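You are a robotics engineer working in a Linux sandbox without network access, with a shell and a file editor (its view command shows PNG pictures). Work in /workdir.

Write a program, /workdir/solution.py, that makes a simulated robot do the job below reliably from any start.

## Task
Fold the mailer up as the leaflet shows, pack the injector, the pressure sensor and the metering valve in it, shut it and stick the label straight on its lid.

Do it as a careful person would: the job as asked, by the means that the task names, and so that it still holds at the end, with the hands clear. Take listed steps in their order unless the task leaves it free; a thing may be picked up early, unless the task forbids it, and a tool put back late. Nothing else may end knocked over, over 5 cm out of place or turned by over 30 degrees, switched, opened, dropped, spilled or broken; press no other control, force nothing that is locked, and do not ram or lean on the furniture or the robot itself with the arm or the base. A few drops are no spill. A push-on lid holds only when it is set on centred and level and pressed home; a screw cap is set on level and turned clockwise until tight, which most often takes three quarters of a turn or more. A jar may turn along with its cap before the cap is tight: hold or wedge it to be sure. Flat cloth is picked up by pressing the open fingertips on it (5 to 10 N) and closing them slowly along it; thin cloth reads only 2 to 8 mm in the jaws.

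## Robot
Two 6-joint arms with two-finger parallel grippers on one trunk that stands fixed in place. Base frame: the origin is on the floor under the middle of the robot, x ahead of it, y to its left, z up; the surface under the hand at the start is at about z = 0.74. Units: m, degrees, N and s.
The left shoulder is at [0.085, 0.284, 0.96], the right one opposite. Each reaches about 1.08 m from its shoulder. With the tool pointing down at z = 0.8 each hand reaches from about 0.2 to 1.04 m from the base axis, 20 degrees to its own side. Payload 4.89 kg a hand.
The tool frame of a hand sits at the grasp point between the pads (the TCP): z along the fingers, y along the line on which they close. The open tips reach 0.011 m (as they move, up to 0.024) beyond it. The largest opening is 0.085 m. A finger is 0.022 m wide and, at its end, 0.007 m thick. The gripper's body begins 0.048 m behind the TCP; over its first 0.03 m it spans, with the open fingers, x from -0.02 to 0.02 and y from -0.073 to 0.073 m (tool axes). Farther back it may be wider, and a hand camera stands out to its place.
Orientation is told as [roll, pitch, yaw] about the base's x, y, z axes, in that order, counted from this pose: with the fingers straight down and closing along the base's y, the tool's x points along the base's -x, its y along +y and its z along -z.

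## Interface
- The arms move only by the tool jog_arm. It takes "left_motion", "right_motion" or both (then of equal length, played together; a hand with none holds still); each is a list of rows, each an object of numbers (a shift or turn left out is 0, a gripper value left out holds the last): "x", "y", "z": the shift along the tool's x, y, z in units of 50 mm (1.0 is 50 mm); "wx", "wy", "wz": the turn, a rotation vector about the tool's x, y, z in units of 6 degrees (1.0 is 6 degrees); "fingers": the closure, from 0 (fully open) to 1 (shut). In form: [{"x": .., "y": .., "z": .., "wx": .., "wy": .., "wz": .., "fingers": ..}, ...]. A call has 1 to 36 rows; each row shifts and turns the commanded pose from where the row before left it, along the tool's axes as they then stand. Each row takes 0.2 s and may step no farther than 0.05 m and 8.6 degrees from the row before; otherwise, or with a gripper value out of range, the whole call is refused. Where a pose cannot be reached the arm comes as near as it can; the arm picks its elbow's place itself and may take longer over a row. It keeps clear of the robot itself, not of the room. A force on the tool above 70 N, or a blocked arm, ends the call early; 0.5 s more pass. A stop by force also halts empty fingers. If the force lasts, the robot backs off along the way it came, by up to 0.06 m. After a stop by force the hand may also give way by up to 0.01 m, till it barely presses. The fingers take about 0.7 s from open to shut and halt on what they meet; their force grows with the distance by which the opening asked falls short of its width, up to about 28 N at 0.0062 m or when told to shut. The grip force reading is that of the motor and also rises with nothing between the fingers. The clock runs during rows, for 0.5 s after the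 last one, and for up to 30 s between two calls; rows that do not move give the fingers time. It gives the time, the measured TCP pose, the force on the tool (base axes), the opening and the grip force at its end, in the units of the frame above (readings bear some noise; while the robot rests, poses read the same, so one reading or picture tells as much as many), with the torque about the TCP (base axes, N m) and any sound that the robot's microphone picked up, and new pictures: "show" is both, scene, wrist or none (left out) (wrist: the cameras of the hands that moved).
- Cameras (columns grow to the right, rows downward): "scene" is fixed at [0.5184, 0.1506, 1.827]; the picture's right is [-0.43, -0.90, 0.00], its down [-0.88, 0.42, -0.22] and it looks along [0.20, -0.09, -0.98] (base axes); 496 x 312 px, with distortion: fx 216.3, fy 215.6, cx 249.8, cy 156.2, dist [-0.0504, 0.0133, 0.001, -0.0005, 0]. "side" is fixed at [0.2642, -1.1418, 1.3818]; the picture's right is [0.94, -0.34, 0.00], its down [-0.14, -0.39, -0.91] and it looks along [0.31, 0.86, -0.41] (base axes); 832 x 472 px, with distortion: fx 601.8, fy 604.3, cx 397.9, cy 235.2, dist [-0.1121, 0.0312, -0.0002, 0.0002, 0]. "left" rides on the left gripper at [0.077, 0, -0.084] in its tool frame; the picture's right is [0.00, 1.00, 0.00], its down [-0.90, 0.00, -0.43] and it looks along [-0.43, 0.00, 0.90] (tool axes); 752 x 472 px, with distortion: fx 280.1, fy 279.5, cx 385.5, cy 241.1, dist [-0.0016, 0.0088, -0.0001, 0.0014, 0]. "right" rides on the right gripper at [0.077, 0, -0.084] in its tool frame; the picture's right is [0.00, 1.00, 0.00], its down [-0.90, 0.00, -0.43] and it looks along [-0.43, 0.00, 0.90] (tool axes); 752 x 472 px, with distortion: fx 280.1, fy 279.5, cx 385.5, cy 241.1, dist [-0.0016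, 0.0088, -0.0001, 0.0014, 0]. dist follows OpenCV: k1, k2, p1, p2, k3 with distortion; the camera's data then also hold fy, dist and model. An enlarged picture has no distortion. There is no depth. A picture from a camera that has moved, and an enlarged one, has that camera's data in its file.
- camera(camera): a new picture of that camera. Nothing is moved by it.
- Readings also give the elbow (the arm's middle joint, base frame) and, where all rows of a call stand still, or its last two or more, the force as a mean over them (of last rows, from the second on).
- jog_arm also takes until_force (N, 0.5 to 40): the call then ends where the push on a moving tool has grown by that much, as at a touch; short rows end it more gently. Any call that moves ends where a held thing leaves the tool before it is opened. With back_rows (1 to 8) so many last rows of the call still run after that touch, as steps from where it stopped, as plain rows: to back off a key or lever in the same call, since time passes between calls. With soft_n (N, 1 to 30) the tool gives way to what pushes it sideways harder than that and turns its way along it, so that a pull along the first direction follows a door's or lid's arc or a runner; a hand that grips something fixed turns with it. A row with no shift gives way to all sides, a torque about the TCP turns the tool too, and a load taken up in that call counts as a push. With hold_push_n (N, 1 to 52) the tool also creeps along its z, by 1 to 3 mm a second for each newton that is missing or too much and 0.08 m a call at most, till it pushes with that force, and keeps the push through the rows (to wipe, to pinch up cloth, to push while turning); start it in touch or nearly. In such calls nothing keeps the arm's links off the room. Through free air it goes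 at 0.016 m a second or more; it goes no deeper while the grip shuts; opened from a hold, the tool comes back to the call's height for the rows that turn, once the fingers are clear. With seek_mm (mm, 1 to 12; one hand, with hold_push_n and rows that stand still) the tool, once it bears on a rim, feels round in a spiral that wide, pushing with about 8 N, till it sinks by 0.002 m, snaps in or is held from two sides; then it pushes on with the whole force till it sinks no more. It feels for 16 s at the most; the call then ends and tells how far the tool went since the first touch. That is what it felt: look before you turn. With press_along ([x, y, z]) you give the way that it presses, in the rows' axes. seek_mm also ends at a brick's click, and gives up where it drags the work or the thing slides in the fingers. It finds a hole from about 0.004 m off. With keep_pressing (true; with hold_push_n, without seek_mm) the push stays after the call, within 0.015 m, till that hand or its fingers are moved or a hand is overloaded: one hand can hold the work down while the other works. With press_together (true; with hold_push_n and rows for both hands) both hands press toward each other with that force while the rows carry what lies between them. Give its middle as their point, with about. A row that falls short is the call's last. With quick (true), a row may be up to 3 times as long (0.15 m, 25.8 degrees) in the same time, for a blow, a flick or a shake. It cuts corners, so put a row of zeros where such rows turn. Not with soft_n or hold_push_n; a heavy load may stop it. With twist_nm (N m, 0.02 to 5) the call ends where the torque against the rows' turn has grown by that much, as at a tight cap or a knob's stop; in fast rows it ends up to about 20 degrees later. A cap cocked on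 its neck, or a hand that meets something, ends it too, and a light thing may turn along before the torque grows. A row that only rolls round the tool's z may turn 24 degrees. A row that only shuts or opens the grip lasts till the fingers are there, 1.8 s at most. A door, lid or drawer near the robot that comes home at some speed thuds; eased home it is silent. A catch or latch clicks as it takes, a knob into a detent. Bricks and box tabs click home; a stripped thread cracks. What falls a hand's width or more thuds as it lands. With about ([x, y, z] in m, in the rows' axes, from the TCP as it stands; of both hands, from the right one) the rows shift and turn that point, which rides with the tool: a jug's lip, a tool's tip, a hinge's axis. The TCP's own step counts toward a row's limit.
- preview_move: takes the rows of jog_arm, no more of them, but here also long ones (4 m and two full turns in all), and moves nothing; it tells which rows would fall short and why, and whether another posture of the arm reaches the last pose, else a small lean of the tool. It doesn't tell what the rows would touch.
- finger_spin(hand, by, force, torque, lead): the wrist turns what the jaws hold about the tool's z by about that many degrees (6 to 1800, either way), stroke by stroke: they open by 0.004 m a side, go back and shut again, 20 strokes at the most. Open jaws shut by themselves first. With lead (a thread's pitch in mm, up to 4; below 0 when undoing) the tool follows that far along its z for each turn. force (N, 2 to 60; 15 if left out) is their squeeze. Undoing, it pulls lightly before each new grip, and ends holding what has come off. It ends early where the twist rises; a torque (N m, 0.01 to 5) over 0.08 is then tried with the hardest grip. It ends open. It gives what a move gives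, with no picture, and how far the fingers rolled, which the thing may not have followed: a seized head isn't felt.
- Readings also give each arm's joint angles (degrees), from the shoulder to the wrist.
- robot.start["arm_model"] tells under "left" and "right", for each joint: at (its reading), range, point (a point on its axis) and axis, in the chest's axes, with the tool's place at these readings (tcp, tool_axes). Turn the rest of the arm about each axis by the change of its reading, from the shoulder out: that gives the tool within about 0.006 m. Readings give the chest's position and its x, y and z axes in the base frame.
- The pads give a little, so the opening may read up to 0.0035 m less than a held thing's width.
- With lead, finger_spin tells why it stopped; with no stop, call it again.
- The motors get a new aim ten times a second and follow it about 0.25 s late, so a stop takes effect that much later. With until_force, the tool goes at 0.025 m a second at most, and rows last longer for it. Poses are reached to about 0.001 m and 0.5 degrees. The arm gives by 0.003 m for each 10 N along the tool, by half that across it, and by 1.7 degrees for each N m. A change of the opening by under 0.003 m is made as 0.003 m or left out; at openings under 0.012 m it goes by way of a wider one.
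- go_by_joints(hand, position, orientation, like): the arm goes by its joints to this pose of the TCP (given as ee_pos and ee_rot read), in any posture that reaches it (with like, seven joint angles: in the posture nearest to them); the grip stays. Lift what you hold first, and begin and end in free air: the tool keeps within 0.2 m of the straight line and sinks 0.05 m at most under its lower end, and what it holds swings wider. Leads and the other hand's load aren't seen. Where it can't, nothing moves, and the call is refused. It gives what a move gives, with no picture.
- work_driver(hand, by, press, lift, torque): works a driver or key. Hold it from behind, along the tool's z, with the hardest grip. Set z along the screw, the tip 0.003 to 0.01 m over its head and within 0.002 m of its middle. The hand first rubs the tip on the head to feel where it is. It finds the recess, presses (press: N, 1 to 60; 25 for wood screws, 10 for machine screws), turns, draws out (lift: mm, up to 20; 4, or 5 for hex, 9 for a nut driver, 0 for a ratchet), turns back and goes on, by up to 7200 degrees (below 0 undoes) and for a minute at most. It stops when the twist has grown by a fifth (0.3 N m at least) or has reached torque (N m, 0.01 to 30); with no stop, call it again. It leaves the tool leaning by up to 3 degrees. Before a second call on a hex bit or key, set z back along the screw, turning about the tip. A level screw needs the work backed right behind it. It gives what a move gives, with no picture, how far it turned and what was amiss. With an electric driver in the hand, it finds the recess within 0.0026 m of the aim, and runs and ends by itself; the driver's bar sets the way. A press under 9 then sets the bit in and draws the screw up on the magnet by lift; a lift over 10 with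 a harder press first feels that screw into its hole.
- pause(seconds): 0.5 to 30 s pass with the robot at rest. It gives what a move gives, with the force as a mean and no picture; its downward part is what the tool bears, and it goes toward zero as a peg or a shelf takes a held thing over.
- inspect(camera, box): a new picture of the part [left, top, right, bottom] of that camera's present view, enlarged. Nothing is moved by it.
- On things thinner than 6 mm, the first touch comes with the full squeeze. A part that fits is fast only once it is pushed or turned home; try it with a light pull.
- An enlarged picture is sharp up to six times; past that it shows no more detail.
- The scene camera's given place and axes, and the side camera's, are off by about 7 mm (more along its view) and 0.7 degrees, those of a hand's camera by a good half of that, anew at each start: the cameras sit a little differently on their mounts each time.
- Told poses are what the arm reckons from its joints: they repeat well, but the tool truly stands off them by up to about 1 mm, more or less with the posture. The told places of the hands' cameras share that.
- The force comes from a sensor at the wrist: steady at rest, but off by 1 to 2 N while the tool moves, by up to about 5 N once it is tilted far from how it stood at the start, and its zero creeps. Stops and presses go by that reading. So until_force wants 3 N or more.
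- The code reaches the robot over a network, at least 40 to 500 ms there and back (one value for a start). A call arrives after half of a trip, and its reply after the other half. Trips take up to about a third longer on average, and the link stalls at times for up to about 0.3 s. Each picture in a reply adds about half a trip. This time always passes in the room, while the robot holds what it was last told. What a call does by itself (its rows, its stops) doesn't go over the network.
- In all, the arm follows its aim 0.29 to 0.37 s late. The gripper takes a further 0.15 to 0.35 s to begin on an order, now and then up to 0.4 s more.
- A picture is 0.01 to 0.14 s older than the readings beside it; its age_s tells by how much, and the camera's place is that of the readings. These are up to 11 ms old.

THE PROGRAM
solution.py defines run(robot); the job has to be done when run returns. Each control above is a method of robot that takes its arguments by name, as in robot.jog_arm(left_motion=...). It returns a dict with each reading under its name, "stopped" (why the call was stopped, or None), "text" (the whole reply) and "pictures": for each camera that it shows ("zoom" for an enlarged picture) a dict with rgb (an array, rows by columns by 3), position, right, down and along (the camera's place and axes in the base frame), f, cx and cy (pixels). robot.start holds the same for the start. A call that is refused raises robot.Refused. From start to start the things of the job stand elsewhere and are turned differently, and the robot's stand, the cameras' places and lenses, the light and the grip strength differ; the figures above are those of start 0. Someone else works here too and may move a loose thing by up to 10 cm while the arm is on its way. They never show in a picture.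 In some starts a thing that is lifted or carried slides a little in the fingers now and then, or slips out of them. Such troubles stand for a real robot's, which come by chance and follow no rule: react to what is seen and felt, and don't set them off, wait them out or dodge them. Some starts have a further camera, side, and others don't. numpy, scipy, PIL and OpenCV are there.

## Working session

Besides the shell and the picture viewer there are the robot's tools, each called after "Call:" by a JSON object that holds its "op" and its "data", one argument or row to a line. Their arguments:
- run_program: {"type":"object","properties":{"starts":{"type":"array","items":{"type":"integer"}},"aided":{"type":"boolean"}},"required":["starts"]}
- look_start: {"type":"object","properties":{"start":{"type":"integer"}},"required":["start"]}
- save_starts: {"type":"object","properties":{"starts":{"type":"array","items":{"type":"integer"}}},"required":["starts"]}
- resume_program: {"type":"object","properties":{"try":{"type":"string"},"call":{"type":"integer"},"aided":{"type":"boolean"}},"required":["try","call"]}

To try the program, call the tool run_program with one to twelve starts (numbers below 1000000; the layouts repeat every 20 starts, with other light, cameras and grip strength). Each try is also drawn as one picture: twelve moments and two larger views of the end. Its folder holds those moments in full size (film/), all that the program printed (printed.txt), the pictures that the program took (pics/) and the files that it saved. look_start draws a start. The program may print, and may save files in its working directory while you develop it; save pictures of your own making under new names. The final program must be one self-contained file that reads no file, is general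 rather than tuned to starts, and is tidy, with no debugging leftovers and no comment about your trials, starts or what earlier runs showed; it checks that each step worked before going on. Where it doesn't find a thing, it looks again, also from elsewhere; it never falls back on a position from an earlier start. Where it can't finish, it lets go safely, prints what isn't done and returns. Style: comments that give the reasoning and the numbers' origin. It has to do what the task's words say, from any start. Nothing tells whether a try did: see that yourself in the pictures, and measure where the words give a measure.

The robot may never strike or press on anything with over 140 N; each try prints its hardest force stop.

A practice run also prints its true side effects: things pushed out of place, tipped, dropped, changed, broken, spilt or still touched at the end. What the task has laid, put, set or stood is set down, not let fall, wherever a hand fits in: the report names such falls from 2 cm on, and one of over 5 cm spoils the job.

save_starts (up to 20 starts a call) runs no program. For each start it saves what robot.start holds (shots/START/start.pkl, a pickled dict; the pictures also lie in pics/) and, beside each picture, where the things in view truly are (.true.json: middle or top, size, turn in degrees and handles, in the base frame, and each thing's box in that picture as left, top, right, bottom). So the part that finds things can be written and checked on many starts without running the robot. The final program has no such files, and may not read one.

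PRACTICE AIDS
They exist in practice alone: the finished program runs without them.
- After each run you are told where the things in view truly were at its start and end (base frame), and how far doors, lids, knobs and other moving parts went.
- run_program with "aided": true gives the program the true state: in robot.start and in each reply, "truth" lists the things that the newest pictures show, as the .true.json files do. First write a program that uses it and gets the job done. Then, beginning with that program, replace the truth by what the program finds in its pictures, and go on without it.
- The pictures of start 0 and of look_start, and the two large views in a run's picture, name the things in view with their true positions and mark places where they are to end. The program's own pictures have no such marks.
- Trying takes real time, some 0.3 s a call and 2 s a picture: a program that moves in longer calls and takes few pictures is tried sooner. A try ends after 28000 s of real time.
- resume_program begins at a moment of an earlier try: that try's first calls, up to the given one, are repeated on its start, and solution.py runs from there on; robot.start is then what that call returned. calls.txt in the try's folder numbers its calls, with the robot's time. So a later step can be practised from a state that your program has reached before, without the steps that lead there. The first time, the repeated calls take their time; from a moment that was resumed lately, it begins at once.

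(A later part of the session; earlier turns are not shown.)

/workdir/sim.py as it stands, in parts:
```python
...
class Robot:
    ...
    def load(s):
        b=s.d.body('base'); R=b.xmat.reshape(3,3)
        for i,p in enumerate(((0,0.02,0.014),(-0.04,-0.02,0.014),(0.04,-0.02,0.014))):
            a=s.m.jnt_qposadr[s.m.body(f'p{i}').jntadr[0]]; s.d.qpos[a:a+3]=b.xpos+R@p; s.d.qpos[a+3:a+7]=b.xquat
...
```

View /workdir/v/a.png

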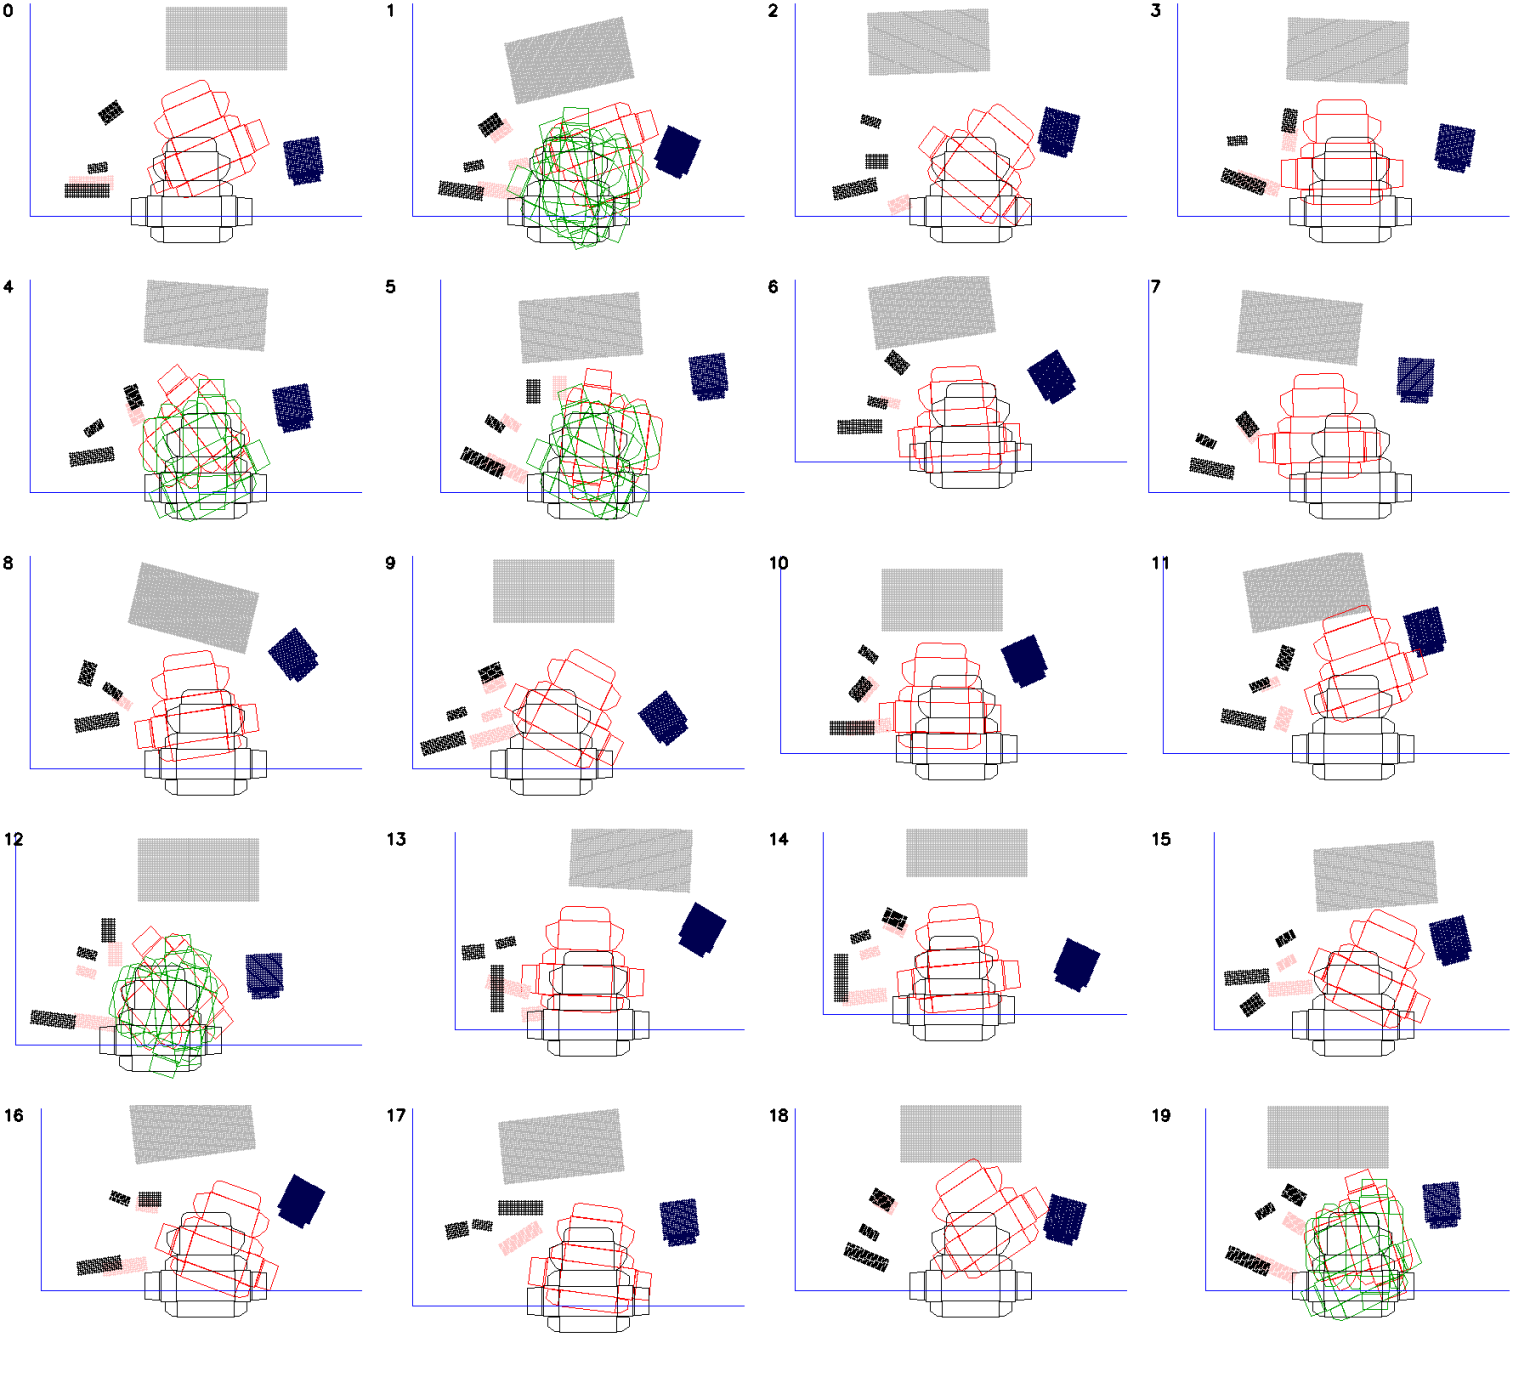

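```bash
cd /workdir && cat src/r7.py | head -40; cat runs/037_start14/printed.txt | cut -c1-220 | head -50; cat runs/039_start14/printed.txt | cut -c1-220 | head -30; python3 - <<'E'
import pickle
d=pickle.load(open('shots/14/start.pkl','rb')); print(list(d.keys()))
E
cat shots/14/pics/*scene.true.json | head -c 2500
```

```text
def run(robot):
    if 'SIM' in globals(): robot.load()
    g = Rig(robot)
    g.note(robot.camera(camera='scene'))
    steady(g, truth_frame(g), -1)
    shut(g, truth_frame(g), 1)
    press_lid(g, truth_frame(g), 1)
    unhold(g, truth_frame(g), -1)
    g.robot.pause(seconds=3)
    g.move(left=[()], show='both'); dbg(g, 'end', pic=2)
[pinned] t=233 riw=85 row=90 rwt=94 lwt=94 liw=85 low=90 lfe=89 fw=86 bw=90 (0.661 -0.033 -94.0 t1) L F[-1, -1, -1] e1 g0 R F[1, -1, 38] e7 g0
[on wing] t=236 riw=85 row=90 rwt=94 fw=86 lwt=94 bw=90 low=90 liw=85 (0.661 -0.033 -94.0 t1) L F[0, -2, 2] e1 g6 R F[1, -1, 39] e7 g0
[wing 120] t=240 riw=85 llw=119 row=90 rwt=94 lwt=94 fw=85 bw=90 liw=85 (0.661 -0.033 -94.0 t1) L F[-2, 2, -4] e1 g6 R F[1, -1, 38] e7 g0
[wing rest] t=243 riw=85 row=90 rwt=94 llw=60 lwt=94 fw=85 bw=90 lfe=89 low=90 liw=85 (0.661 -0.033 -94.0 t1) L F[-2, -2, -2] e1 g24 R F[1, -1, 38] e7 g0
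[wing 140] t=246 llw=150 riw=85 row=90 rwt=94 lwt=94 fw=85 bw=90 liw=85 (0.661 -0.033 -94.0 t0) L F[0, 0, 2] e1 g24 R F[2, -2, 38] e6 g0
   >> ['stopped in row 4 (left hand): the held thing left the tool; the commanded pose is now the measured one']
[wing 175] t=249 llw=171 riw=85 row=90 rwt=94 lwt=94 fw=85 bw=90 (0.661 -0.033 -94.0 t0) L F[0, -1, 2] e0 g8 R F[1, -1, 39] e6 g0
[wing off] t=251 riw=85 row=90 rwt=94 fw=85 bw=90 llw=93 lwt=94 low=90 (0.661 -0.033 -94.0 t0) L F[0, -2, 1] e1 g38 R F[1, -2, 39] e6 g0
[pinned] t=268 liw=85 low=90 lfe=89 lwt=94 llw=93 fw=86 bw=90 riw=85 (0.654 -0.034 -95.0 t0) L F[2, 0, 38] e6 g0 R F[0, 1, 0] e1 g0
[on wing] t=272 liw=85 low=90 lfe=89 lwt=94 llw=93 fw=86 rwt=94 bw=90 row=90 (0.654 -0.034 -95.0 t0) L F[1, 0, 38] e6 g0 R F[1, 0, 0] e1 g6
[wing 120] t=276 liw=85 rlw=118 low=90 lfe=89 lwt=94 rwt=94 llw=93 fw=86 bw=91 (0.654 -0.034 -95.0 t0) L F[2, 0, 38] e6 g0 R F[-1, 0, 1] e1 g6
[wing rest] t=280 liw=85 low=90 lfe=89 lwt=94 rlw=60 rwt=94 llw=93 fw=86 bw=90 row=90 (0.654 -0.034 -94.0 t0) L F[1, 0, 38] e6 g0 R F[1, 0, 2] e0 g24
[wing 140] t=284 rlw=150 liw=85 low=90 lfe=89 lwt=94 rwt=94 llw=93 fw=86 bw=90 (0.654 -0.034 -94.0 t0) L F[1, 0, 38] e6 g0 R F[1, 0, -1] e1 g24
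[wing 175] t=286 rlw=172 liw=85 low=90 lfe=89 lwt=94 rwt=94 llw=93 fw=85 bw=90 (0.654 -0.034 -94.0 t0) L F[2, 0, 38] e6 g0 R F[0, -1, 2] e1 g8
[wing off] t=288 liw=85 low=90 lfe=89 lwt=94 llw=93 fw=85 bw=90 rlw=93 rwt=94 (0.654 -0.034 -94.0 t0) L F[1, 1, 39] e6 g0 R F[1, 1, 0] e2 g39
[on tuck] t=292 liw=85 low=90 lfe=89 lwt=94 llw=93 fw=85 bw=90 rlw=93 (0.654 -0.034 -94.0 t0) L F[1, 0, 40] e6 g0 R F[0, 0, 0] e1 g7
[tuck] t=298 liw=85 low=89 tf=112 lfe=89 lwt=94 lid=-7 rlw=93 fw=85 bw=87 llw=93 (0.654 -0.034 -94.0 t0) L F[2, 0, 39] e6 g0 R F[1, 2, 14] e7 g9
[tuck off] t=300 liw=85 low=90 lfe=89 lwt=94 tf=57 fw=85 llw=93 bw=89 rlw=93 (0.654 -0.034 -94.0 t0) L F[1, 0, 40] e6 g0 R F[1, 0, 2] e1 g24
[back -15] t=305 liw=85 low=89 lfe=89 lwt=94 lid=-8 tf=45 rlw=93 fw=85 bw=87 llw=93 (0.654 -0.034 -94.0 t0) L F[1, 0, 40] e6 g0 R F[-2, 2, 2] e1 g0
[back -25] t=306 liw=85 low=89 lfe=89 lwt=94 lid=-14 tf=45 rlw=93 fw=85 bw=85 llw=93 (0.654 -0.034 -94.0 t0) L F[1, 0, 40] e6 g0 R F[-3, 0, 4] e2 g0
[back -35] t=308 liw=85 low=89 lfe=89 lwt=94 lid=-24 tf=45 rlw=93 fw=85 bw=85 llw=93 (0.654 -0.034 -94.0 t0) L F[2, 0, 40] e6 g0 R F[-2, 2, 5] e2 g0
[back -45] t=309 liw=85 low=89 lfe=89 lwt=94 lid=-34 tf=45 rlw=93 fw=85 bw=85 llw=93 (0.654 -0.034 -94.0 t0) L F[1, 0, 40] e6 g0 R F[-2, 1, 5] e2 g0
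[back -55] t=310 liw=85 low=89 lid=-44 lfe=89 lwt=94 rlw=93 tf=45 fw=85 bw=85 llw=93 (0.654 -0.034 -94.0 t0) L F[1, 0, 40] e6 g0 R F[-1, 0, 6] e2 g0
[rest] t=312 liw=85 low=90 lfe=89 lwt=94 fw=85 bw=89 llw=93 rlw=93 lid=-19 rwt=94 (0.654 -0.034 -94.0 t0) L F[1, 0, 40] e6 g0 R F[0, 1, 2] e1 g0
[end] t=317 rlw=93 tf=45 rwt=94 lid=-19 fw=89 rfe=89 riw=85 row=90 llw=93 bw=89 (0.650 -0.032 -94.0 t0) L F[0, -1, 0] e1 g0 R F[1, 1, 2] e1 g0
[steady] t=387 lwt=94 low=90 liw=86 lfe=89 llw=93 bw=89 fw=89 lid=-30 tf=70 rlw=93 (0.649 -0.032 -94.0 t0) L F[-6, 0, 24] e3 g0 R F[0, 0, 0] e1 g0
[lid 50] t=392 tf=70 llw=93 lwt=94 low=90 liw=86 lfe=89 lid=46 fw=89 rlw=93 bw=92 (0.649 -0.032 -94.0 t0) L F[-5, 0, 24] e3 g0 R F[1, -1, 3] e2 g81
[vee] t=394 llw=93 lwt=94 tf=85 low=90 liw=86 lid=48 lfe=89 fw=89 rlw=93 bw=91 (0.649 -0.032 -94.0 t0) L F[-5, 0, 24] e3 g0 R F[-1, 1, 3] e1 g37
[vee 56] t=397 llw=93 tf=116 lwt=94 low=90 liw=86 lid=53 lfe=89 fw=89 rlw=93 bw=91 (0.649 -0.032 -94.0 t0) L F[-5, 0, 24] e3 g0 R F[-3, -1, 5] e3 g27
[vee 70] t=398 tf=111 lwt=94 llw=93 low=90 liw=86 lid=67 lfe=89 fw=89 rlw=93 bw=91 (0.649 -0.032 -94.0 t0) L F[-4, 0, 24] e3 g0 R F[-2, 0, 5] e2 g29
[down] t=401 lwt=94 fw=89 tf=88 llw=93 low=90 liw=86 lfe=89 lid=92 bw=91 rlw=93 (0.649 -0.032 -94.0 t0) L F[-4, 0, 24] e3 g0 R F[-1, 1, 4] e2 g55
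[let go] t=402 lwt=94 llw=93 low=90 liw=86 lfe=89 lid=92 fw=89 tf=88 bw=91 rwt=94 (0.649 -0.032 -94.0 t0) L F[-4, 0, 24] e3 g0 R F[0, 0, 0] e1 g55
[press [  0.1 -34.9  57.1]] t=406 lwt=94 lid=91 llw=93 low=90 liw=86 fw=89 tf=88 lfe=89 bw=91 rlw=93 (0.649 -0.032 -94.0 t0) L F[-4, 0, 24] e3 g0 R F[0, 0, 0] e1 g0
[press [  0.  -34.5  52.7]] t=407 lwt=94 lid=91 llw=93 low=90 tf=88 fw=89 liw=86 lfe=89 bw=91 rlw=93 (0.649 -0.032 -94.0 t0) L F[-4, 0, 24] e3 g0 R F[0, 0, 0] e1 g0
[press [  0.2 -34.4  52.1]] t=408 lwt=94 lid=92 llw=93 low=90 fw=89 tf=88 liw=86 lfe=89 bw=91 rlw=93 (0.649 -0.032 -94.0 t0) L F[-4, 0, 23] e3 g0 R F[-1, 0, 6] e4 g0
[end] t=422 rwt=94 lwt=94 lfe=89 row=90 rlw=93 low=90 llw=93 riw=85 liw=86 lid=92 fw=89 (0.649 -0.032 -94.0 t0) L F[0, -2, 0] e1 g0 R F[-1, 0, 0] e0 g0
['stopped', 'text', 'clock', 'left_ee_pos', 'left_ee_rot', 'left_contact_force', 'left_ft_torque', 'left_finger_gap', 'left_grip_force', 'left_joint angles', 'left_elbow', 'right_ee_pos', 'right_ee_rot', 'right_contact_force', 'right_ft_torque', 'right_finger_gap', 'right_grip_force', 'right_joint angles', 'right_elbow', 'chest position', 'chest axes', 'pictures', 'arm_model']
{"time_s": 0.0, "things": [{"name": "mailer", "centre": [0.715, -0.007, 0.741], "size": [0.206, 0.098, 0.003], "yaw": -85.0, "tilt": 0, "foot_top_z": [0.74, 0.743], "box": [238, 134, 284, 187]}, {"name": "injector", "centre": [0.649, 0.325, 0.75], "size": [0.15, 0.037, 0.025], "yaw": -84.0, "tilt": 12, "foot_top_z": [0.731, 0.768], "box": [201, 88, 221, 117]}, {"name": "mailer inside", "top": [0.719, -0.007, 0.743], "size": [0.162, 0.071], "yaw": -85.0}, {"name": "pressure sensor", "centre": [0.802, 0.307, 0.752], "size": [0.062, 0.023, 0.026], "yaw": -74.0, "tilt": 8, "foot_top_z": [0.735, 0.77], "box": [240, 83, 251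, 97]}, {"name": "metering valve", "centre": [0.89, 0.216, 0.751], "size": [0.07, 0.042, 0.022], "yaw": -115.0, "tilt": 0, "foot_top_z": [0.74, 0.762], "box": [267, 90, 277, 106]}, {"name": "label", "centre": [0.722, -0.403, 0.816], "size": [0.09, 0.06, 0.0], "yaw": -114.0, "tilt": 0, "foot_top_z": [0.815, 0.816], "box": [305, 236, 324, 263]}, {"name": "mailer right front ear", "centre": [0.651, -0.134, 0.741], "handles": [[0.656, -0.149, 0.741]], "moves": "turns", "axis": [-1.0, -0.08, 0.0], "pivot": [0.647, -0.113, 0.741], "now": -0.0, "shut_open": [90.0, 0.0], "box": [253, 187, 268, 201]}, {"name": "mailer right inner wall", "centre": [0.73, -0.195, 0.741], "handles": [[0.731, -0.214, 0.741]], "moves": "turns", "axis": [-1.0, -0.08, 0.0], "pivot": [0.728, -0.17, 0.741], "now": 0.0, "shut_open": [90.0, 0.0], "box": [273, 188, 299, 206]}, {"name": "mailer right wall top", "centre": [0.728, -0.167, 0.741], "moves": "turns", "axis": [-1.0, -0.08, 0.0], "pivot": [0.727, -0.163, 0.741], "now": 0.0, "shut_open": [90.0, 0.0], "box": [273, 186, 292, 200]}, {"name": "mailer right outer wall", "centre": [0.725, -0.137, 0.741], "moves": "turns", "axis": [-1.0, -0.08, 0.0], "pivot": [0.723, -0.11, 0.741], "now": -0.0, "shut_open": [90.0, 0.0], "box": [264, 176, 292, 199]}, {"name": "mailer front wall", "centre": [0.64, -0.013, 0.741], "moves": "turns", "axis": [-0.08, 1.0, 0.0], "pivot": [0.666, -0.011, 0.741], "now": 0.0, "shut_open": [90.0, 0.0], "box": [227, 147, 264, 193]}, {"name": "mailer right back ear", "centre": [0.798, -0.122, 0.741], "handles": [[0.796, -0.138, 0.741]], "moves": "turns", "axis": [-1.0, -0.08, 0.0], "pivot": [0.799, -0.101, 0.741], "now": 0.0, "shut_open": [90.0, 0.0], "box": [285, 168, 297, 182]}, {"name": "label feeder", "centre": [0.77, -0.424, 0.777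], "size": [0.12, 0.118, 0.075], "yaw": -114.0, "tilt": 0, "foot_top_z": [0
```

```bash
cd /workdir && cut -c1-170 runs/016_start14/printed.txt | head -24; echo; cut -c1-190 runs/020_start14/printed.txt | head -12; echo; cut -c1-190 runs/034_start14/printed.txt | head -14; echo;  cut -c1-190 runs/035_start14/printed.txt | head -22
```

```text
[press] t=4  (0.715 -0.007 -85.0 t0) L F[-3, 1, 13] e5 g0 R F[-3, 0, 12] e6 g0
[dragged] t=8  (0.630 -0.029 -89.0 t0) L F[5, 2, 12] e6 g0 R F[4, 2, 11] e7 g0
[tilt] t=14  (0.627 -0.030 -89.0 t14) L F[0, -1, 1] e1 g85 R F[0, 0, 2] e1 g0
[rest] t=18  (0.627 -0.030 -89.0 t5) L F[0, -1, 1] e1 g85 R F[1, 0, 2] e1 g0
[held] t=20 lid=4 bw=6 (0.627 -0.030 -89.0 t0) L F[0, -1, 1] e1 g85 R F[2, 2, 16] e6 g0
[90] t=23 bw=83 lid=10 (0.627 -0.030 -90.0 t0) L F[2, -1, 2] e1 g85 R F[1, -1, 17] e6 g0
[shut] t=27 lid=5 bw=86 (0.627 -0.030 -90.0 t0) L F[2, 0, 2] e1 g0 R F[1, -1, 17] e6 g0
[146] t=29 lbe=-3 bw=136 lid=-3 (0.626 -0.030 -89.0 t0) L F[10, 0, 6] e2 g0 R F[-2, -1, 17] e7 g0
[off] t=35  (0.626 -0.030 -89.0 t0) L F[0, -1, 1] e1 g0 R F[1, 0, 2] e1 g0
[front] t=43 fw=136 lfe=-2 bw=65 rfe=-2 (0.633 -0.032 -85.0 t0) L F[3, 0, 14] e6 g0 R F[-6, 1, 4] e4 g0
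[front off] t=45 bw=65 fw=69 (0.633 -0.032 -85.0 t0) L F[2, -1, 14] e6 g0 R F[0, 0, 1] e1 g0
[front ear] t=49 rfe=172 fw=56 bw=65 (0.633 -0.032 -86.0 t0) L F[2, 0, 14] e6 g0 R F[0, 0, 1] e1 g0
[back ear] t=56 rbe=172 bw=56 rfe=89 fw=56 (0.633 -0.031 -86.0 t0) L F[1, 0, 14] e6 g0 R F[-1, 0, 1] e1 g0
[ears done] t=58 bw=56 rbe=92 rfe=89 fw=56 (0.633 -0.031 -86.0 t0) L F[1, 0, 14] e6 g0 R F[-1, 0, 0] e1 g0
[front ear] t=70 lfe=172 bw=56 fw=54 rbe=92 rfe=89 (0.633 -0.031 -86.0 t0) L F[1, 2, 2] e1 g0 R F[-3, -1, 16] e7 g0
[back ear] t=76 lbe=170 bw=59 fw=54 rbe=92 lfe=89 rfe=89 (0.633 -0.031 -86.0 t0) L F[-1, 0, 0] e2 g0 R F[-2, -1, 16] e7 g0
[ears done] t=78 bw=59 fw=54 rbe=92 lbe=87 rfe=89 lfe=89 (0.633 -0.031 -86.0 t0) L F[-1, -1, -1] e2 g0 R F[-2, -1, 16] e7 g0

[raised] t=106 riw=12 lbe=87 rwt=14 lfe=89 row=104 rfe=114 rbe=121 (0.611 -0.032 -90.0 t0) L F[-9, 5, 41] e0 g86 R F[-1, -1, 1] e0 g0
[rest] t=109 lbe=87 lfe=89 bw=58 fw=54 (0.611 -0.032 -90.0 t0) L F[-8, 3, 40] e0 g86 R F[0, 0, -1] e1 g0
[free] t=114 rfe=89 lfe=89 row=53 rbe=92 lbe=87 (0.611 -0.032 -90.0 t0) L F[0, -1, 1] e1 g0 R F[0, 0, 0] e2 g0
[raised] t=127 liw=12 bw=58 lwt=14 rbe=92 fw=54 row=53 low=102 rfe=89 lfe=111 lbe=116 (0.611 -0.032 -90.0 t0) L F[0, 0, 2] e2 g0 R F[-7, -2, 39] e6 g86
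[rest] t=131 bw=58 rbe=92 fw=54 row=53 rfe=89 lbe=87 (0.612 -0.032 -90.0 t0) L F[0, 0, 1] e1 g0 R F[-7, -2, 39] e6 g86
   >> ['stopped in row 4 (right hand): the held thing left the tool; the commanded pose is now the measured one']
[slid] t=139 rfe=89 lfe=89 row=51 rbe=92 low=48 (0.670 -0.030 -91.0 t0) L F[0, -2, 0] e1 g0 R F[0, 0, 0] e1 g0
[on ears] t=145 low=48 lbe=87 lfe=89 bw=59 fw=58 (0.670 -0.030 -91.0 t0) L F[1, 0, 7] e4 g68 R F[0, 0, -1] e1 g0
[braced] t=172 low=48 lbe=88 lfe=89 bw=93 lid=-2 fw=68 (0.672 -0.030 -91.0 t0) L F[-4, 0, 30] e2 g8 R F[0, 0, -1] e1 g0
[up] t=176 riw=29 low=48 lbe=88 lfe=89 rwt=17 rlw=-7 row=88 (0.672 -0.030 -91.0 t1) L F[-3, 2, 30] e2 g8 R F[0, -4, 0] e2 g0
[opened] t=177 riw=42 rwt=16 low=48 lbe=88 lfe=89 rlw=-6 row=88 (0.672 -0.030 -91.0 t0) L F[-3, 0, 29] e2 g8 R F[1, -1, 3] e2 g56
[bent] t=179 rwt=15 riw=82 low=48 row=88 lbe=88 lfe=89 rfe=89 rbe=92 (0.672 -0.030 -91.0 t0) L F[-3, -1, 30] e2 g8 R F[-1, -1, 4] e2 g55

[push [87.3 -2.2 16.6]] t=169 riw=110 row=90 rwt=70 lbe=87 low=48 lfe=89 (0.670 -0.033 -91.0 t0) L F[-6, -3, 43] e0 g27 R F[0, 12, -1] e0 g0
[eased] t=172 riw=110 row=90 rwt=70 lbe=86 lfe=88 low=37 (0.670 -0.034 -91.0 t0) L F[2, -5, 15] e1 g22 R F[0, 8, 0] e1 g0
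[drag [88.1 -1.9 14.8]] t=173 riw=110 row=90 rwt=70 lbe=85 lfe=87 low=36 (0.670 -0.034 -91.0 t0) L F[2, -6, 14] e1 g22 R F[0, 10, 4] e1 g0
[drag [88.1 -1.8 14.7]] t=174 riw=109 row=90 rwt=71 lbe=85 lfe=87 low=35 fw=91 (0.670 -0.034 -91.0 t0) L F[2, -5, 14] e1 g22 R F[-2, 8, 9] e4 g0
[drag [87.9 -1.2 13.9]] t=175 riw=107 row=90 rwt=73 lbe=85 lfe=87 low=35 fw=91 (0.670 -0.034 -91.0 t0) L F[2, -5, 14] e1 g22 R F[-1, 7, 14] e6 g0
[drag [87.8 -0.8 13.4]] t=176 riw=106 row=90 rwt=74 lbe=85 lfe=87 low=35 fw=91 (0.670 -0.034 -91.0 t0) L F[2, -5, 14] e1 g22 R F[0, 8, 19] e9 g0
[off] t=177 lbe=85 lfe=86 rwt=75 low=34 riw=104 row=90 (0.670 -0.034 -91.0 t0) L F[1, -2, 15] e1 g22 R F[0, 0, 0] e2 g0
   >> ['heard: click']
[top] t=180 rwt=95 lbe=85 lfe=86 low=34 riw=85 row=90 (0.670 -0.034 -91.0 t0) L F[3, -4, 13] e1 g22 R F[-13, 0, 34] e16 g0

   >> ['stopped in row 5 (left hand): the held thing left the tool; the commanded pose is now the measured one']
[free] t=185 rwt=95 row=90 riw=85 rfe=89 fw=90 bw=90 (0.670 -0.033 -91.0 t0) L F[-1, -1, -1] e0 g0 R F[-1, 0, 0] e0 g0
[pinned] t=194 riw=85 row=90 rwt=94 rfe=89 bw=90 fw=88 (0.663 -0.034 -93.0 t0) L F[0, -1, -1] e1 g0 R F[-6, -5, 41] e5 g0
[up] t=198 riw=85 row=90 liw=14 rwt=94 rfe=89 lwt=30 bw=90 fw=87 low=90 (0.663 -0.034 -93.0 t0) L F[-1, -1, 1] e2 g0 R F[-5, -4, 39] e5 g0
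[bent] t=200 riw=85 liw=12 row=90 rwt=94 rfe=89 lwt=70 low=90 lfe=90 lbe=90 (0.663 -0.034 -93.0 t0) L F[0, -2, 2] e2 g0 R F[-5, -4, 39] e5 g0
[down] t=201 riw=85 liw=33 row=90 rwt=94 lwt=91 rfe=89 lfe=89 low=87 lbe=89 bw=90 (0.663 -0.034 -93.0 t0) L F[0, -4, 2] e2 g0 R F[-5, -4, 40] e5 g0
[foot [-70.6  -3.5  13.7]] t=204 liw=62 riw=85 row=90 low=89 lwt=98 lfe=89 rwt=94 rfe=89 lbe=89 fw=87 (0.663 -0.034 -93.0 t0) L F[-2, -8, -1] e3 g0 R F[-5, -4, 39] e5 g0
[foot [-74.2  -3.4  16.8]] t=205 liw=66 riw=85 row=90 lwt=95 low=89 lfe=89 rwt=94 rfe=89 lbe=89 fw=86 (0.663 -0.033 -93.0 t0) L F[-2, -16, 0] e5 g0 R F[-5, 1, 40] e6 g0
[foot [-82.1  -3.6  18.2]] t=207 liw=99 riw=85 lwt=73 low=89 lfe=89 row=90 rwt=94 rfe=89 lbe=89 bw=90 (0.663 -0.032 -93.0 t0) L F[-2, -12, -1] e4 g0 R F[-6, 2, 40] e6 g0
[foot [-85.   -3.4  18.4]] t=208 liw=106 riw=85 lwt=70 low=90 lfe=89 row=90 rwt=94 rfe=89 lbe=89 bw=90 (0.663 -0.032 -93.0 t0) L F[-2, -11, 1] e4 g0 R F[-6, 2, 41] e6 g0
[foot [-87.3  -3.2  18.2]] t=209 liw=109 lwt=71 riw=85 low=90 lfe=90 row=90 rwt=94 rfe=89 lbe=90 bw=90 (0.663 -0.032 -93.0 t0) L F[-2, -11, -1] e4 g0 R F[-5, 3, 40] e6 g0
[foot [-87.5  -3.2  18.1]] t=210 liw=108 lwt=72 riw=85 low=90 lfe=89 row=90 rwt=94 rfe=89 lbe=89 bw=90 (0.663 -0.032 -93.0 t0) L F[0, -18, -2] e6 g0 R F[-5, 3, 41] e6 g0
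   >> ['heard: click']
[drag [-87.5  -2.4  11.6]] t=212 liw=100 low=90 riw=85 lfe=89 lwt=80 row=90 rwt=94 lbe=89 rfe=89 bw=90 (0.663 -0.032 -93.0 t0) L F[-3, -12, 8] e8 g0 R F[-5, 3, 40] e6 g0
[off] t=215 riw=85 row=90 rwt=94 rfe=89 lwt=80 liw=99 low=90 lfe=89 lbe=89 (0.664 -0.032 -93.0 t0) L F[0, -1, -1] e0 g0 R F[-6, 1, 41] e6 g0
[top] t=217 lwt=94 riw=85 row=90 rwt=94 rfe=89 liw=85 low=90 lfe=90 lbe=90 (0.664 -0.032 -93.0 t0) L F[-14, 1, 32] e16 g0 R F[-3, 2, 39] e6 g0
[end] t=224 lwt=94 liw=85 low=90 lfe=89 lbe=89 fw=89 bw=90 (0.662 -0.033 -93.0 t0) L F[-1, -1, -1] e1 g0 R F[0, 0, 0] e0 g0
```

```bash
cd /workdir && cut -c1-200 runs/032_start14/printed.txt | head -9; echo; cut -c1-200 runs/033_start14/printed.txt | head -8; echo; cut -c1-200 runs/038_start14/printed.txt | head -14; cat s.sh; sed -n 1,30p sim.py | cut -c1-200; grep -n "def \|^class " sim.py
```

```text
[on ears] t=146 low=48 lbe=87 lfe=90 bw=73 fw=71 (0.670 -0.030 -91.0 t0) L F[0, 0, 8] e4 g86 R F[0, 0, 0] e0 g0
[closed] t=149 lbe=87 lfe=89 low=48 bw=91 fw=91 lid=-4 (0.670 -0.030 -91.0 t0) L F[-1, 0, 10] e6 g17 R F[0, 0, 0] e0 g0
[braced] t=151 lbe=87 lfe=89 low=48 bw=90 fw=90 lid=-2 (0.670 -0.030 -91.0 t0) L F[0, -1, 6] e5 g18 R F[0, 0, -1] e0 g0
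[up] t=156 riw=14 lbe=88 lfe=91 low=48 rwt=33 row=90 (0.670 -0.030 -91.0 t2) L F[0, -1, 6] e5 g21 R F[0, -2, 1] e1 g0
[bent] t=158 riw=12 lbe=87 lfe=90 low=48 rwt=71 row=90 rfe=90 (0.670 -0.030 -91.0 t0) L F[0, -1, 5] e5 g21 R F[1, -1, 2] e1 g0
[down] t=159 riw=34 rwt=92 lfe=89 lbe=87 low=48 row=87 rfe=89 rbe=90 (0.670 -0.031 -91.0 t0) L F[0, -1, 6] e5 g21 R F[0, 3, 3] e1 g0
[firm] t=161 riw=34 rwt=93 lbe=87 lfe=90 low=48 row=88 rfe=89 rbe=89 (0.670 -0.031 -91.0 t0) L F[-7, 2, 44] e2 g27 R F[0, 3, 2] e1 g0
[foot [76.3 -2.9 15.4]] t=164 riw=70 rwt=92 row=89 rfe=89 lbe=86 lfe=88 low=40 rbe=89 (0.670 -0.035 -91.0 t0) L F[-4, -7, 41] e4 g26 R F[3, 24, 9] e11 g0
[foot [81.9 -3.1 15.4]] t=165 riw=93 row=89 rwt=77 rfe=89 lbe=86 lfe=88 low=39 rbe=89 (0.670 -0.035 -91.0 t0) L F[-4, -7, 41] e4 g26 R F[0, 25, 10] e10 g0

[foot [70.7 -1.2 14.6]] t=164 riw=66 rwt=95 row=89 rfe=89 lbe=87 lfe=90 low=48 rbe=89 (0.670 -0.031 -91.0 t0) L F[-8, 2, 44] e0 g27 R F[3, 9, 4] e3 g0
[foot [73.3 -2.5 15.1]] t=166 riw=68 rwt=94 row=89 rfe=89 lbe=87 lfe=89 low=48 rbe=89 (0.670 -0.033 -91.0 t0) L F[-6, -3, 44] e2 g27 R F[3, 19, -1] e6 g0
[foot [80.9 -2.3 15.9]] t=167 riw=97 row=89 rwt=74 rfe=89 lbe=87 low=48 lfe=89 rbe=89 (0.670 -0.033 -91.0 t0) L F[-6, -3, 43] e2 g27 R F[1, 15, -2] e5 g0
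[foot [86.8 -2.2 16.4]] t=168 riw=110 row=90 rwt=70 rfe=90 lbe=87 low=48 lfe=89 rbe=90 (0.670 -0.033 -91.0 t0) L F[-6, -2, 43] e2 g27 R F[0, 8, -1] e2 g0
[foot [87.2 -2.4 16.5]] t=169 riw=110 row=90 rwt=70 rfe=90 lbe=87 low=48 lfe=89 rbe=90 (0.670 -0.033 -91.0 t0) L F[-6, -3, 43] e2 g27 R F[2, 14, -1] e4 g0
[foot [87.5 -2.5 17.2]] t=170 riw=110 row=90 rwt=70 rfe=90 lbe=87 low=48 lfe=89 rbe=90 (0.670 -0.034 -91.0 t1) L F[-5, -4, 43] e2 g26 R F[2, 20, -2] e6 g0
[drag [87.9 -2.3 14.8]] t=172 riw=110 row=90 rwt=70 rfe=90 lbe=87 lfe=89 rbe=90 low=47 (0.670 -0.034 -91.0 t0) L F[-4, -6, 42] e3 g26 R F[-3, 17, 15] e9 g0
[upright [86.1 -2.5 30. ]] t=174 rwt=70 riw=108 row=90 rfe=89 lbe=86 lfe=88 low=40 rbe=89 (0.670 -0.034 -91.0 t1) L F[-5, -2, 42] e2 g26 R F[1, 10, 0] e3 g0

[on tuck] t=292 liw=85 low=90 lfe=89 lwt=94 llw=93 fw=85 bw=90 rlw=93 (0.654 -0.034 -94.0 t0) L F[1, 1, 40] e0 g0 R F[0, 0, 0] e1 g7
[tuck] t=296 liw=86 low=90 tf=132 lfe=89 lwt=94 lid=-43 rlw=93 fw=85 bw=89 llw=93 (0.654 -0.034 -94.0 t0) L F[1, 0, 39] e0 g0 R F[7, 2, 14] e6 g10
   >> ['stopped in row 7 (right hand): the held thing left the tool; the commanded pose is now the measured one']
[lid back] t=299 liw=86 low=90 tf=106 lfe=89 lwt=94 lid=-60 rlw=93 fw=85 bw=89 llw=93 (0.654 -0.034 -94.0 t0) L F[1, 0, 40] e0 g0 R F[1, 1, 5] e0 g7
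[tuck off] t=301 liw=86 low=90 lfe=89 lwt=94 tf=70 fw=85 bw=89 llw=93 rlw=93 lid=-30 (0.654 -0.034 -94.0 t0) L F[1, 0, 39] e0 g0 R F[0, 0, 1] e1 g24
[end] t=311 rlw=93 llw=93 rwt=94 lwt=94 rfe=89 row=90 lfe=89 low=90 riw=85 liw=86 (0.649 -0.032 -94.0 t0) L F[0, -1, 1] e0 g0 R F[0, 0, 0] e1 g0
[gripped] t=316 rlw=93 rwt=94 row=90 riw=85 tf=70 lid=-30 llw=93 fw=89 bw=89 low=90 (0.649 -0.032 -94.0 t0) L F[0, -1, 0] e1 g22 R F[0, 1, 0] e1 g0
[lifted] t=318 rlw=93 rwt=94 row=90 riw=85 tf=70 llw=93 lid=-30 fw=89 bw=89 lwt=94 (0.649 -0.032 -94.0 t0) L F[0, 0, -2] e1 g22 R F[0, 0, 0] e1 g0
[0.5, -0.4, -1.6] [0.06, 0.06, -0.01]
[over] t=324 riw=85 rwt=94 bw=89 row=90 fw=89 rlw=93 lid=-30 tf=70 liw=86 lwt=94 (0.649 -0.032 -94.0 t0) L F[-1, -1, -2] e1 g22 R F[0, 0, 0] e1 g0
   >> ["stopped in row 5 (left hand): the force on the tool changed by as much as was asked; the commanded pose now lies on the row's line, as far along as the tool got"]
[down [43.3 21.3 13.1]] t=326 riw=85 bw=89 rwt=94 row=90 fw=89 rlw=93 lid=-30 liw=86 tf=70 lwt=94 (0.649 -0.032 -94.0 t0) L F[0, -2, 0] e0 g22 R F[0, 1, 0] e1 g0
[open] t=328 riw=85 bw=89 rwt=94 row=90 fw=89 rlw=93 lid=-30 liw=86 tf=70 lwt=94 (0.649 -0.032 -94.0 t0) L F[-1, -1, -1] e0 g28 R F[0, 0, 0] e1 g0
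[packed] t=334 lwt=94 llw=93 low=90 lfe=89 liw=86 rlw=93 rwt=94 row=90 riw=85 tf=70 (0.649 -0.032 -94.0 t0) L F[1, 0, 0] e1 g28 R F[0, 0, 0] e1 g0
#!/bin/bash
# usage: s.sh "<src files>" state "kwargs"
python3 mk.py src/box.py src/walls.py src/roll.py src/lid.py $1 && python3 sim.py ${2:--} "${3:-edge=0.603,o=(0.67,-0.03),yaw=-90}" 2>&1 | sed -E 's/(fw|bw|[lr][fb]e|[lr]ow|[lr]wt|[lr]iw)=[0-9]+ //g; s/[LR]pad>([lr]p|base0) [0-9.]+,? ?//g' | grep -v '^ *$' | cut -c1-170
"""My own rough model of the blank and two floating grippers, with the robot's call interface."""
import sys, math, time, pickle, numpy as np, mujoco, cv2
from scipy.spatial.transform import Rotation as Rot
import kin
T=2.9; SPRING=0.12; PADMU=0.9
def mirror(p): return [(-a,b) for a,b in p]
EAR=[(100.2,52.3),(141,52.3),(144.5,56),(144.5,83.5),(119,99.5),(100.2,100.5)]
WING=[(91.5,102.5),(103,104),(112,110),(122,121),(135.5,142),(135.5,171),(91.5,187)]
PAN={ # name: parent, pivot(u,v), axis, polygon, crease length
 'front wall':('base',(0,-49.2),(-1,0),[(-100.2,-49.2),(100.2,-49.2),(100.2,-101.8),(-100.2,-101.8)],200),
 'back wall':('base',(0,49.2),(1,0),[(-100.2,49.2),(100.2,49.2),(100.2,101.8),(-100.2,101.8)],200),
 'lid':('back wall',(0,101.8),(1,0),[(-91.5,101.8),(91.5,101.8),(91.5,196),(-91.5,196)],183),
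 'tuck flap':('lid',(0,196),(1,0),[(-87,196),(87,196),(87,222),(81,236),(66,242),(-66,242),(-81,236),(-87,222)],174)}
for s,n in ((1,'right'),(-1,'left')):
    m=(lambda p:p) if s>0 else mirror
    PAN[n+' front ear']=('front wall',(s*100.2,-75),(0,-s),m([(a,-b) for a,b in EAR]),48)
    PAN[n+' back ear']=('back wall',(s*100.2,75),(0,-s),m(EAR),48)
    PAN[n+' lid wing']=('lid',(s*91.5,145),(0,-s),m(WING),85)
    PAN[n+' outer wall']=('base',(s*103.6,0),(0,-s),m([(103.6,-46),(125,-50.7),(156.7,-50.7),(156.7,50.7),(125,50.7),(103.6,46)]),99)
    PAN[n+' wall top']=(n+' outer wall',(s*156.7,0),(0,-s),m([(156.7,-46.7),(163.3,-46.7),(163.3,46.7),(156.7,46.7)]),140)
    PAN[n+' inner wall']=(n+' wall top',(s*163.3,0),(0,-s),m([(163.3,-46.5),(214.3,-43.5),(214.3,43.5),(163.3,46.5)]),140)
BASE=[(-103.6,-49.2),(103.6,-49.2),(103.6,49.2),(-103.6,49.2)]
def f(a): return ' '.join(f'{x:.6g}' for x in np.ravel(a))
def ext(g): 
    y=37-(85.4-g*1000)/2; return (10.5+math.sqrt(57.5**2-y*y)-44)/1000
def build(edge,o,yaw,mu,parts):
    assets=[]
    def body(n):
        if n=='base': piv=(0,0); poly=BASE; head=f'<body name="base" pos="{o[0]} {o[1]} {0.74+T/2000}" euler="0 0 {yaw}"><joint type="free" name="base" armature="0.0002" damping="0.0005"/>'
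        else:
6:def mirror(p): return [(-a,b) for a,b in p]
23:def f(a): return ' '.join(f'{x:.6g}' for x in np.ravel(a))
24:def ext(g): 
26:def build(edge,o,yaw,mu,parts):
28:    def body(n):
47:            def prism(n,pts,w):
49:            def bar(a,b,r): return [(c[0]+r*math.cos(t),c[1]+r*math.sin(t)) for c in (a,b) for t in np.arange(8)*math.pi/4+0.2]
66:def _drive():
74:class Refused(Exception): pass
75:class Robot:
77:    def __init__(s,edge=0.55,o=(0.57,0),yaw=-90,keep=0.55,mu=0.45,noise=0.0,seed=0,quiet=False):
92:    def opening(s,h): return float((s.d.site(h+'tip1').xpos-s.d.site(h+'tip-1').xpos)@s.d.xmat[s.b[h]].reshape(3,3)[:,1])
93:    def tick(s,n):
118:    def pose(s,h): return s.d.xpos[s.b[h]]-s.bias[h], s.d.xmat[s.b[h]].reshape(3,3).copy()
119:    def truth(s):
124:    def reply(s,stopped):
130:    def reach(s,h):
133:    def jog_arm(s,left_motion=None,right_motion=None,until_force=None,hold_push_n=None,press_along=None,keep_pressing=False,show=None,**kw):
137:        def creep(h,N,ax):
174:    def pause(s,seconds): s.tick(int(seconds*200)); return s.reply(None)
175:    def camera(s,camera): return s.reply(None)
176:    def inspect(s,camera,box): return s.reply(None)
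177:    def preset(s,angles):
182:    def load(s):
186:    def contacts(s):
190:    def view(s,az,el,at=None,span=0.5,W=420,Hh=300):
200:    def shot(s,tag,az=30,el=25,**kw):
203:    def film(s,path='v/sim.png'):
208:    def save(s,name):
210:    def restore(s,name):
```

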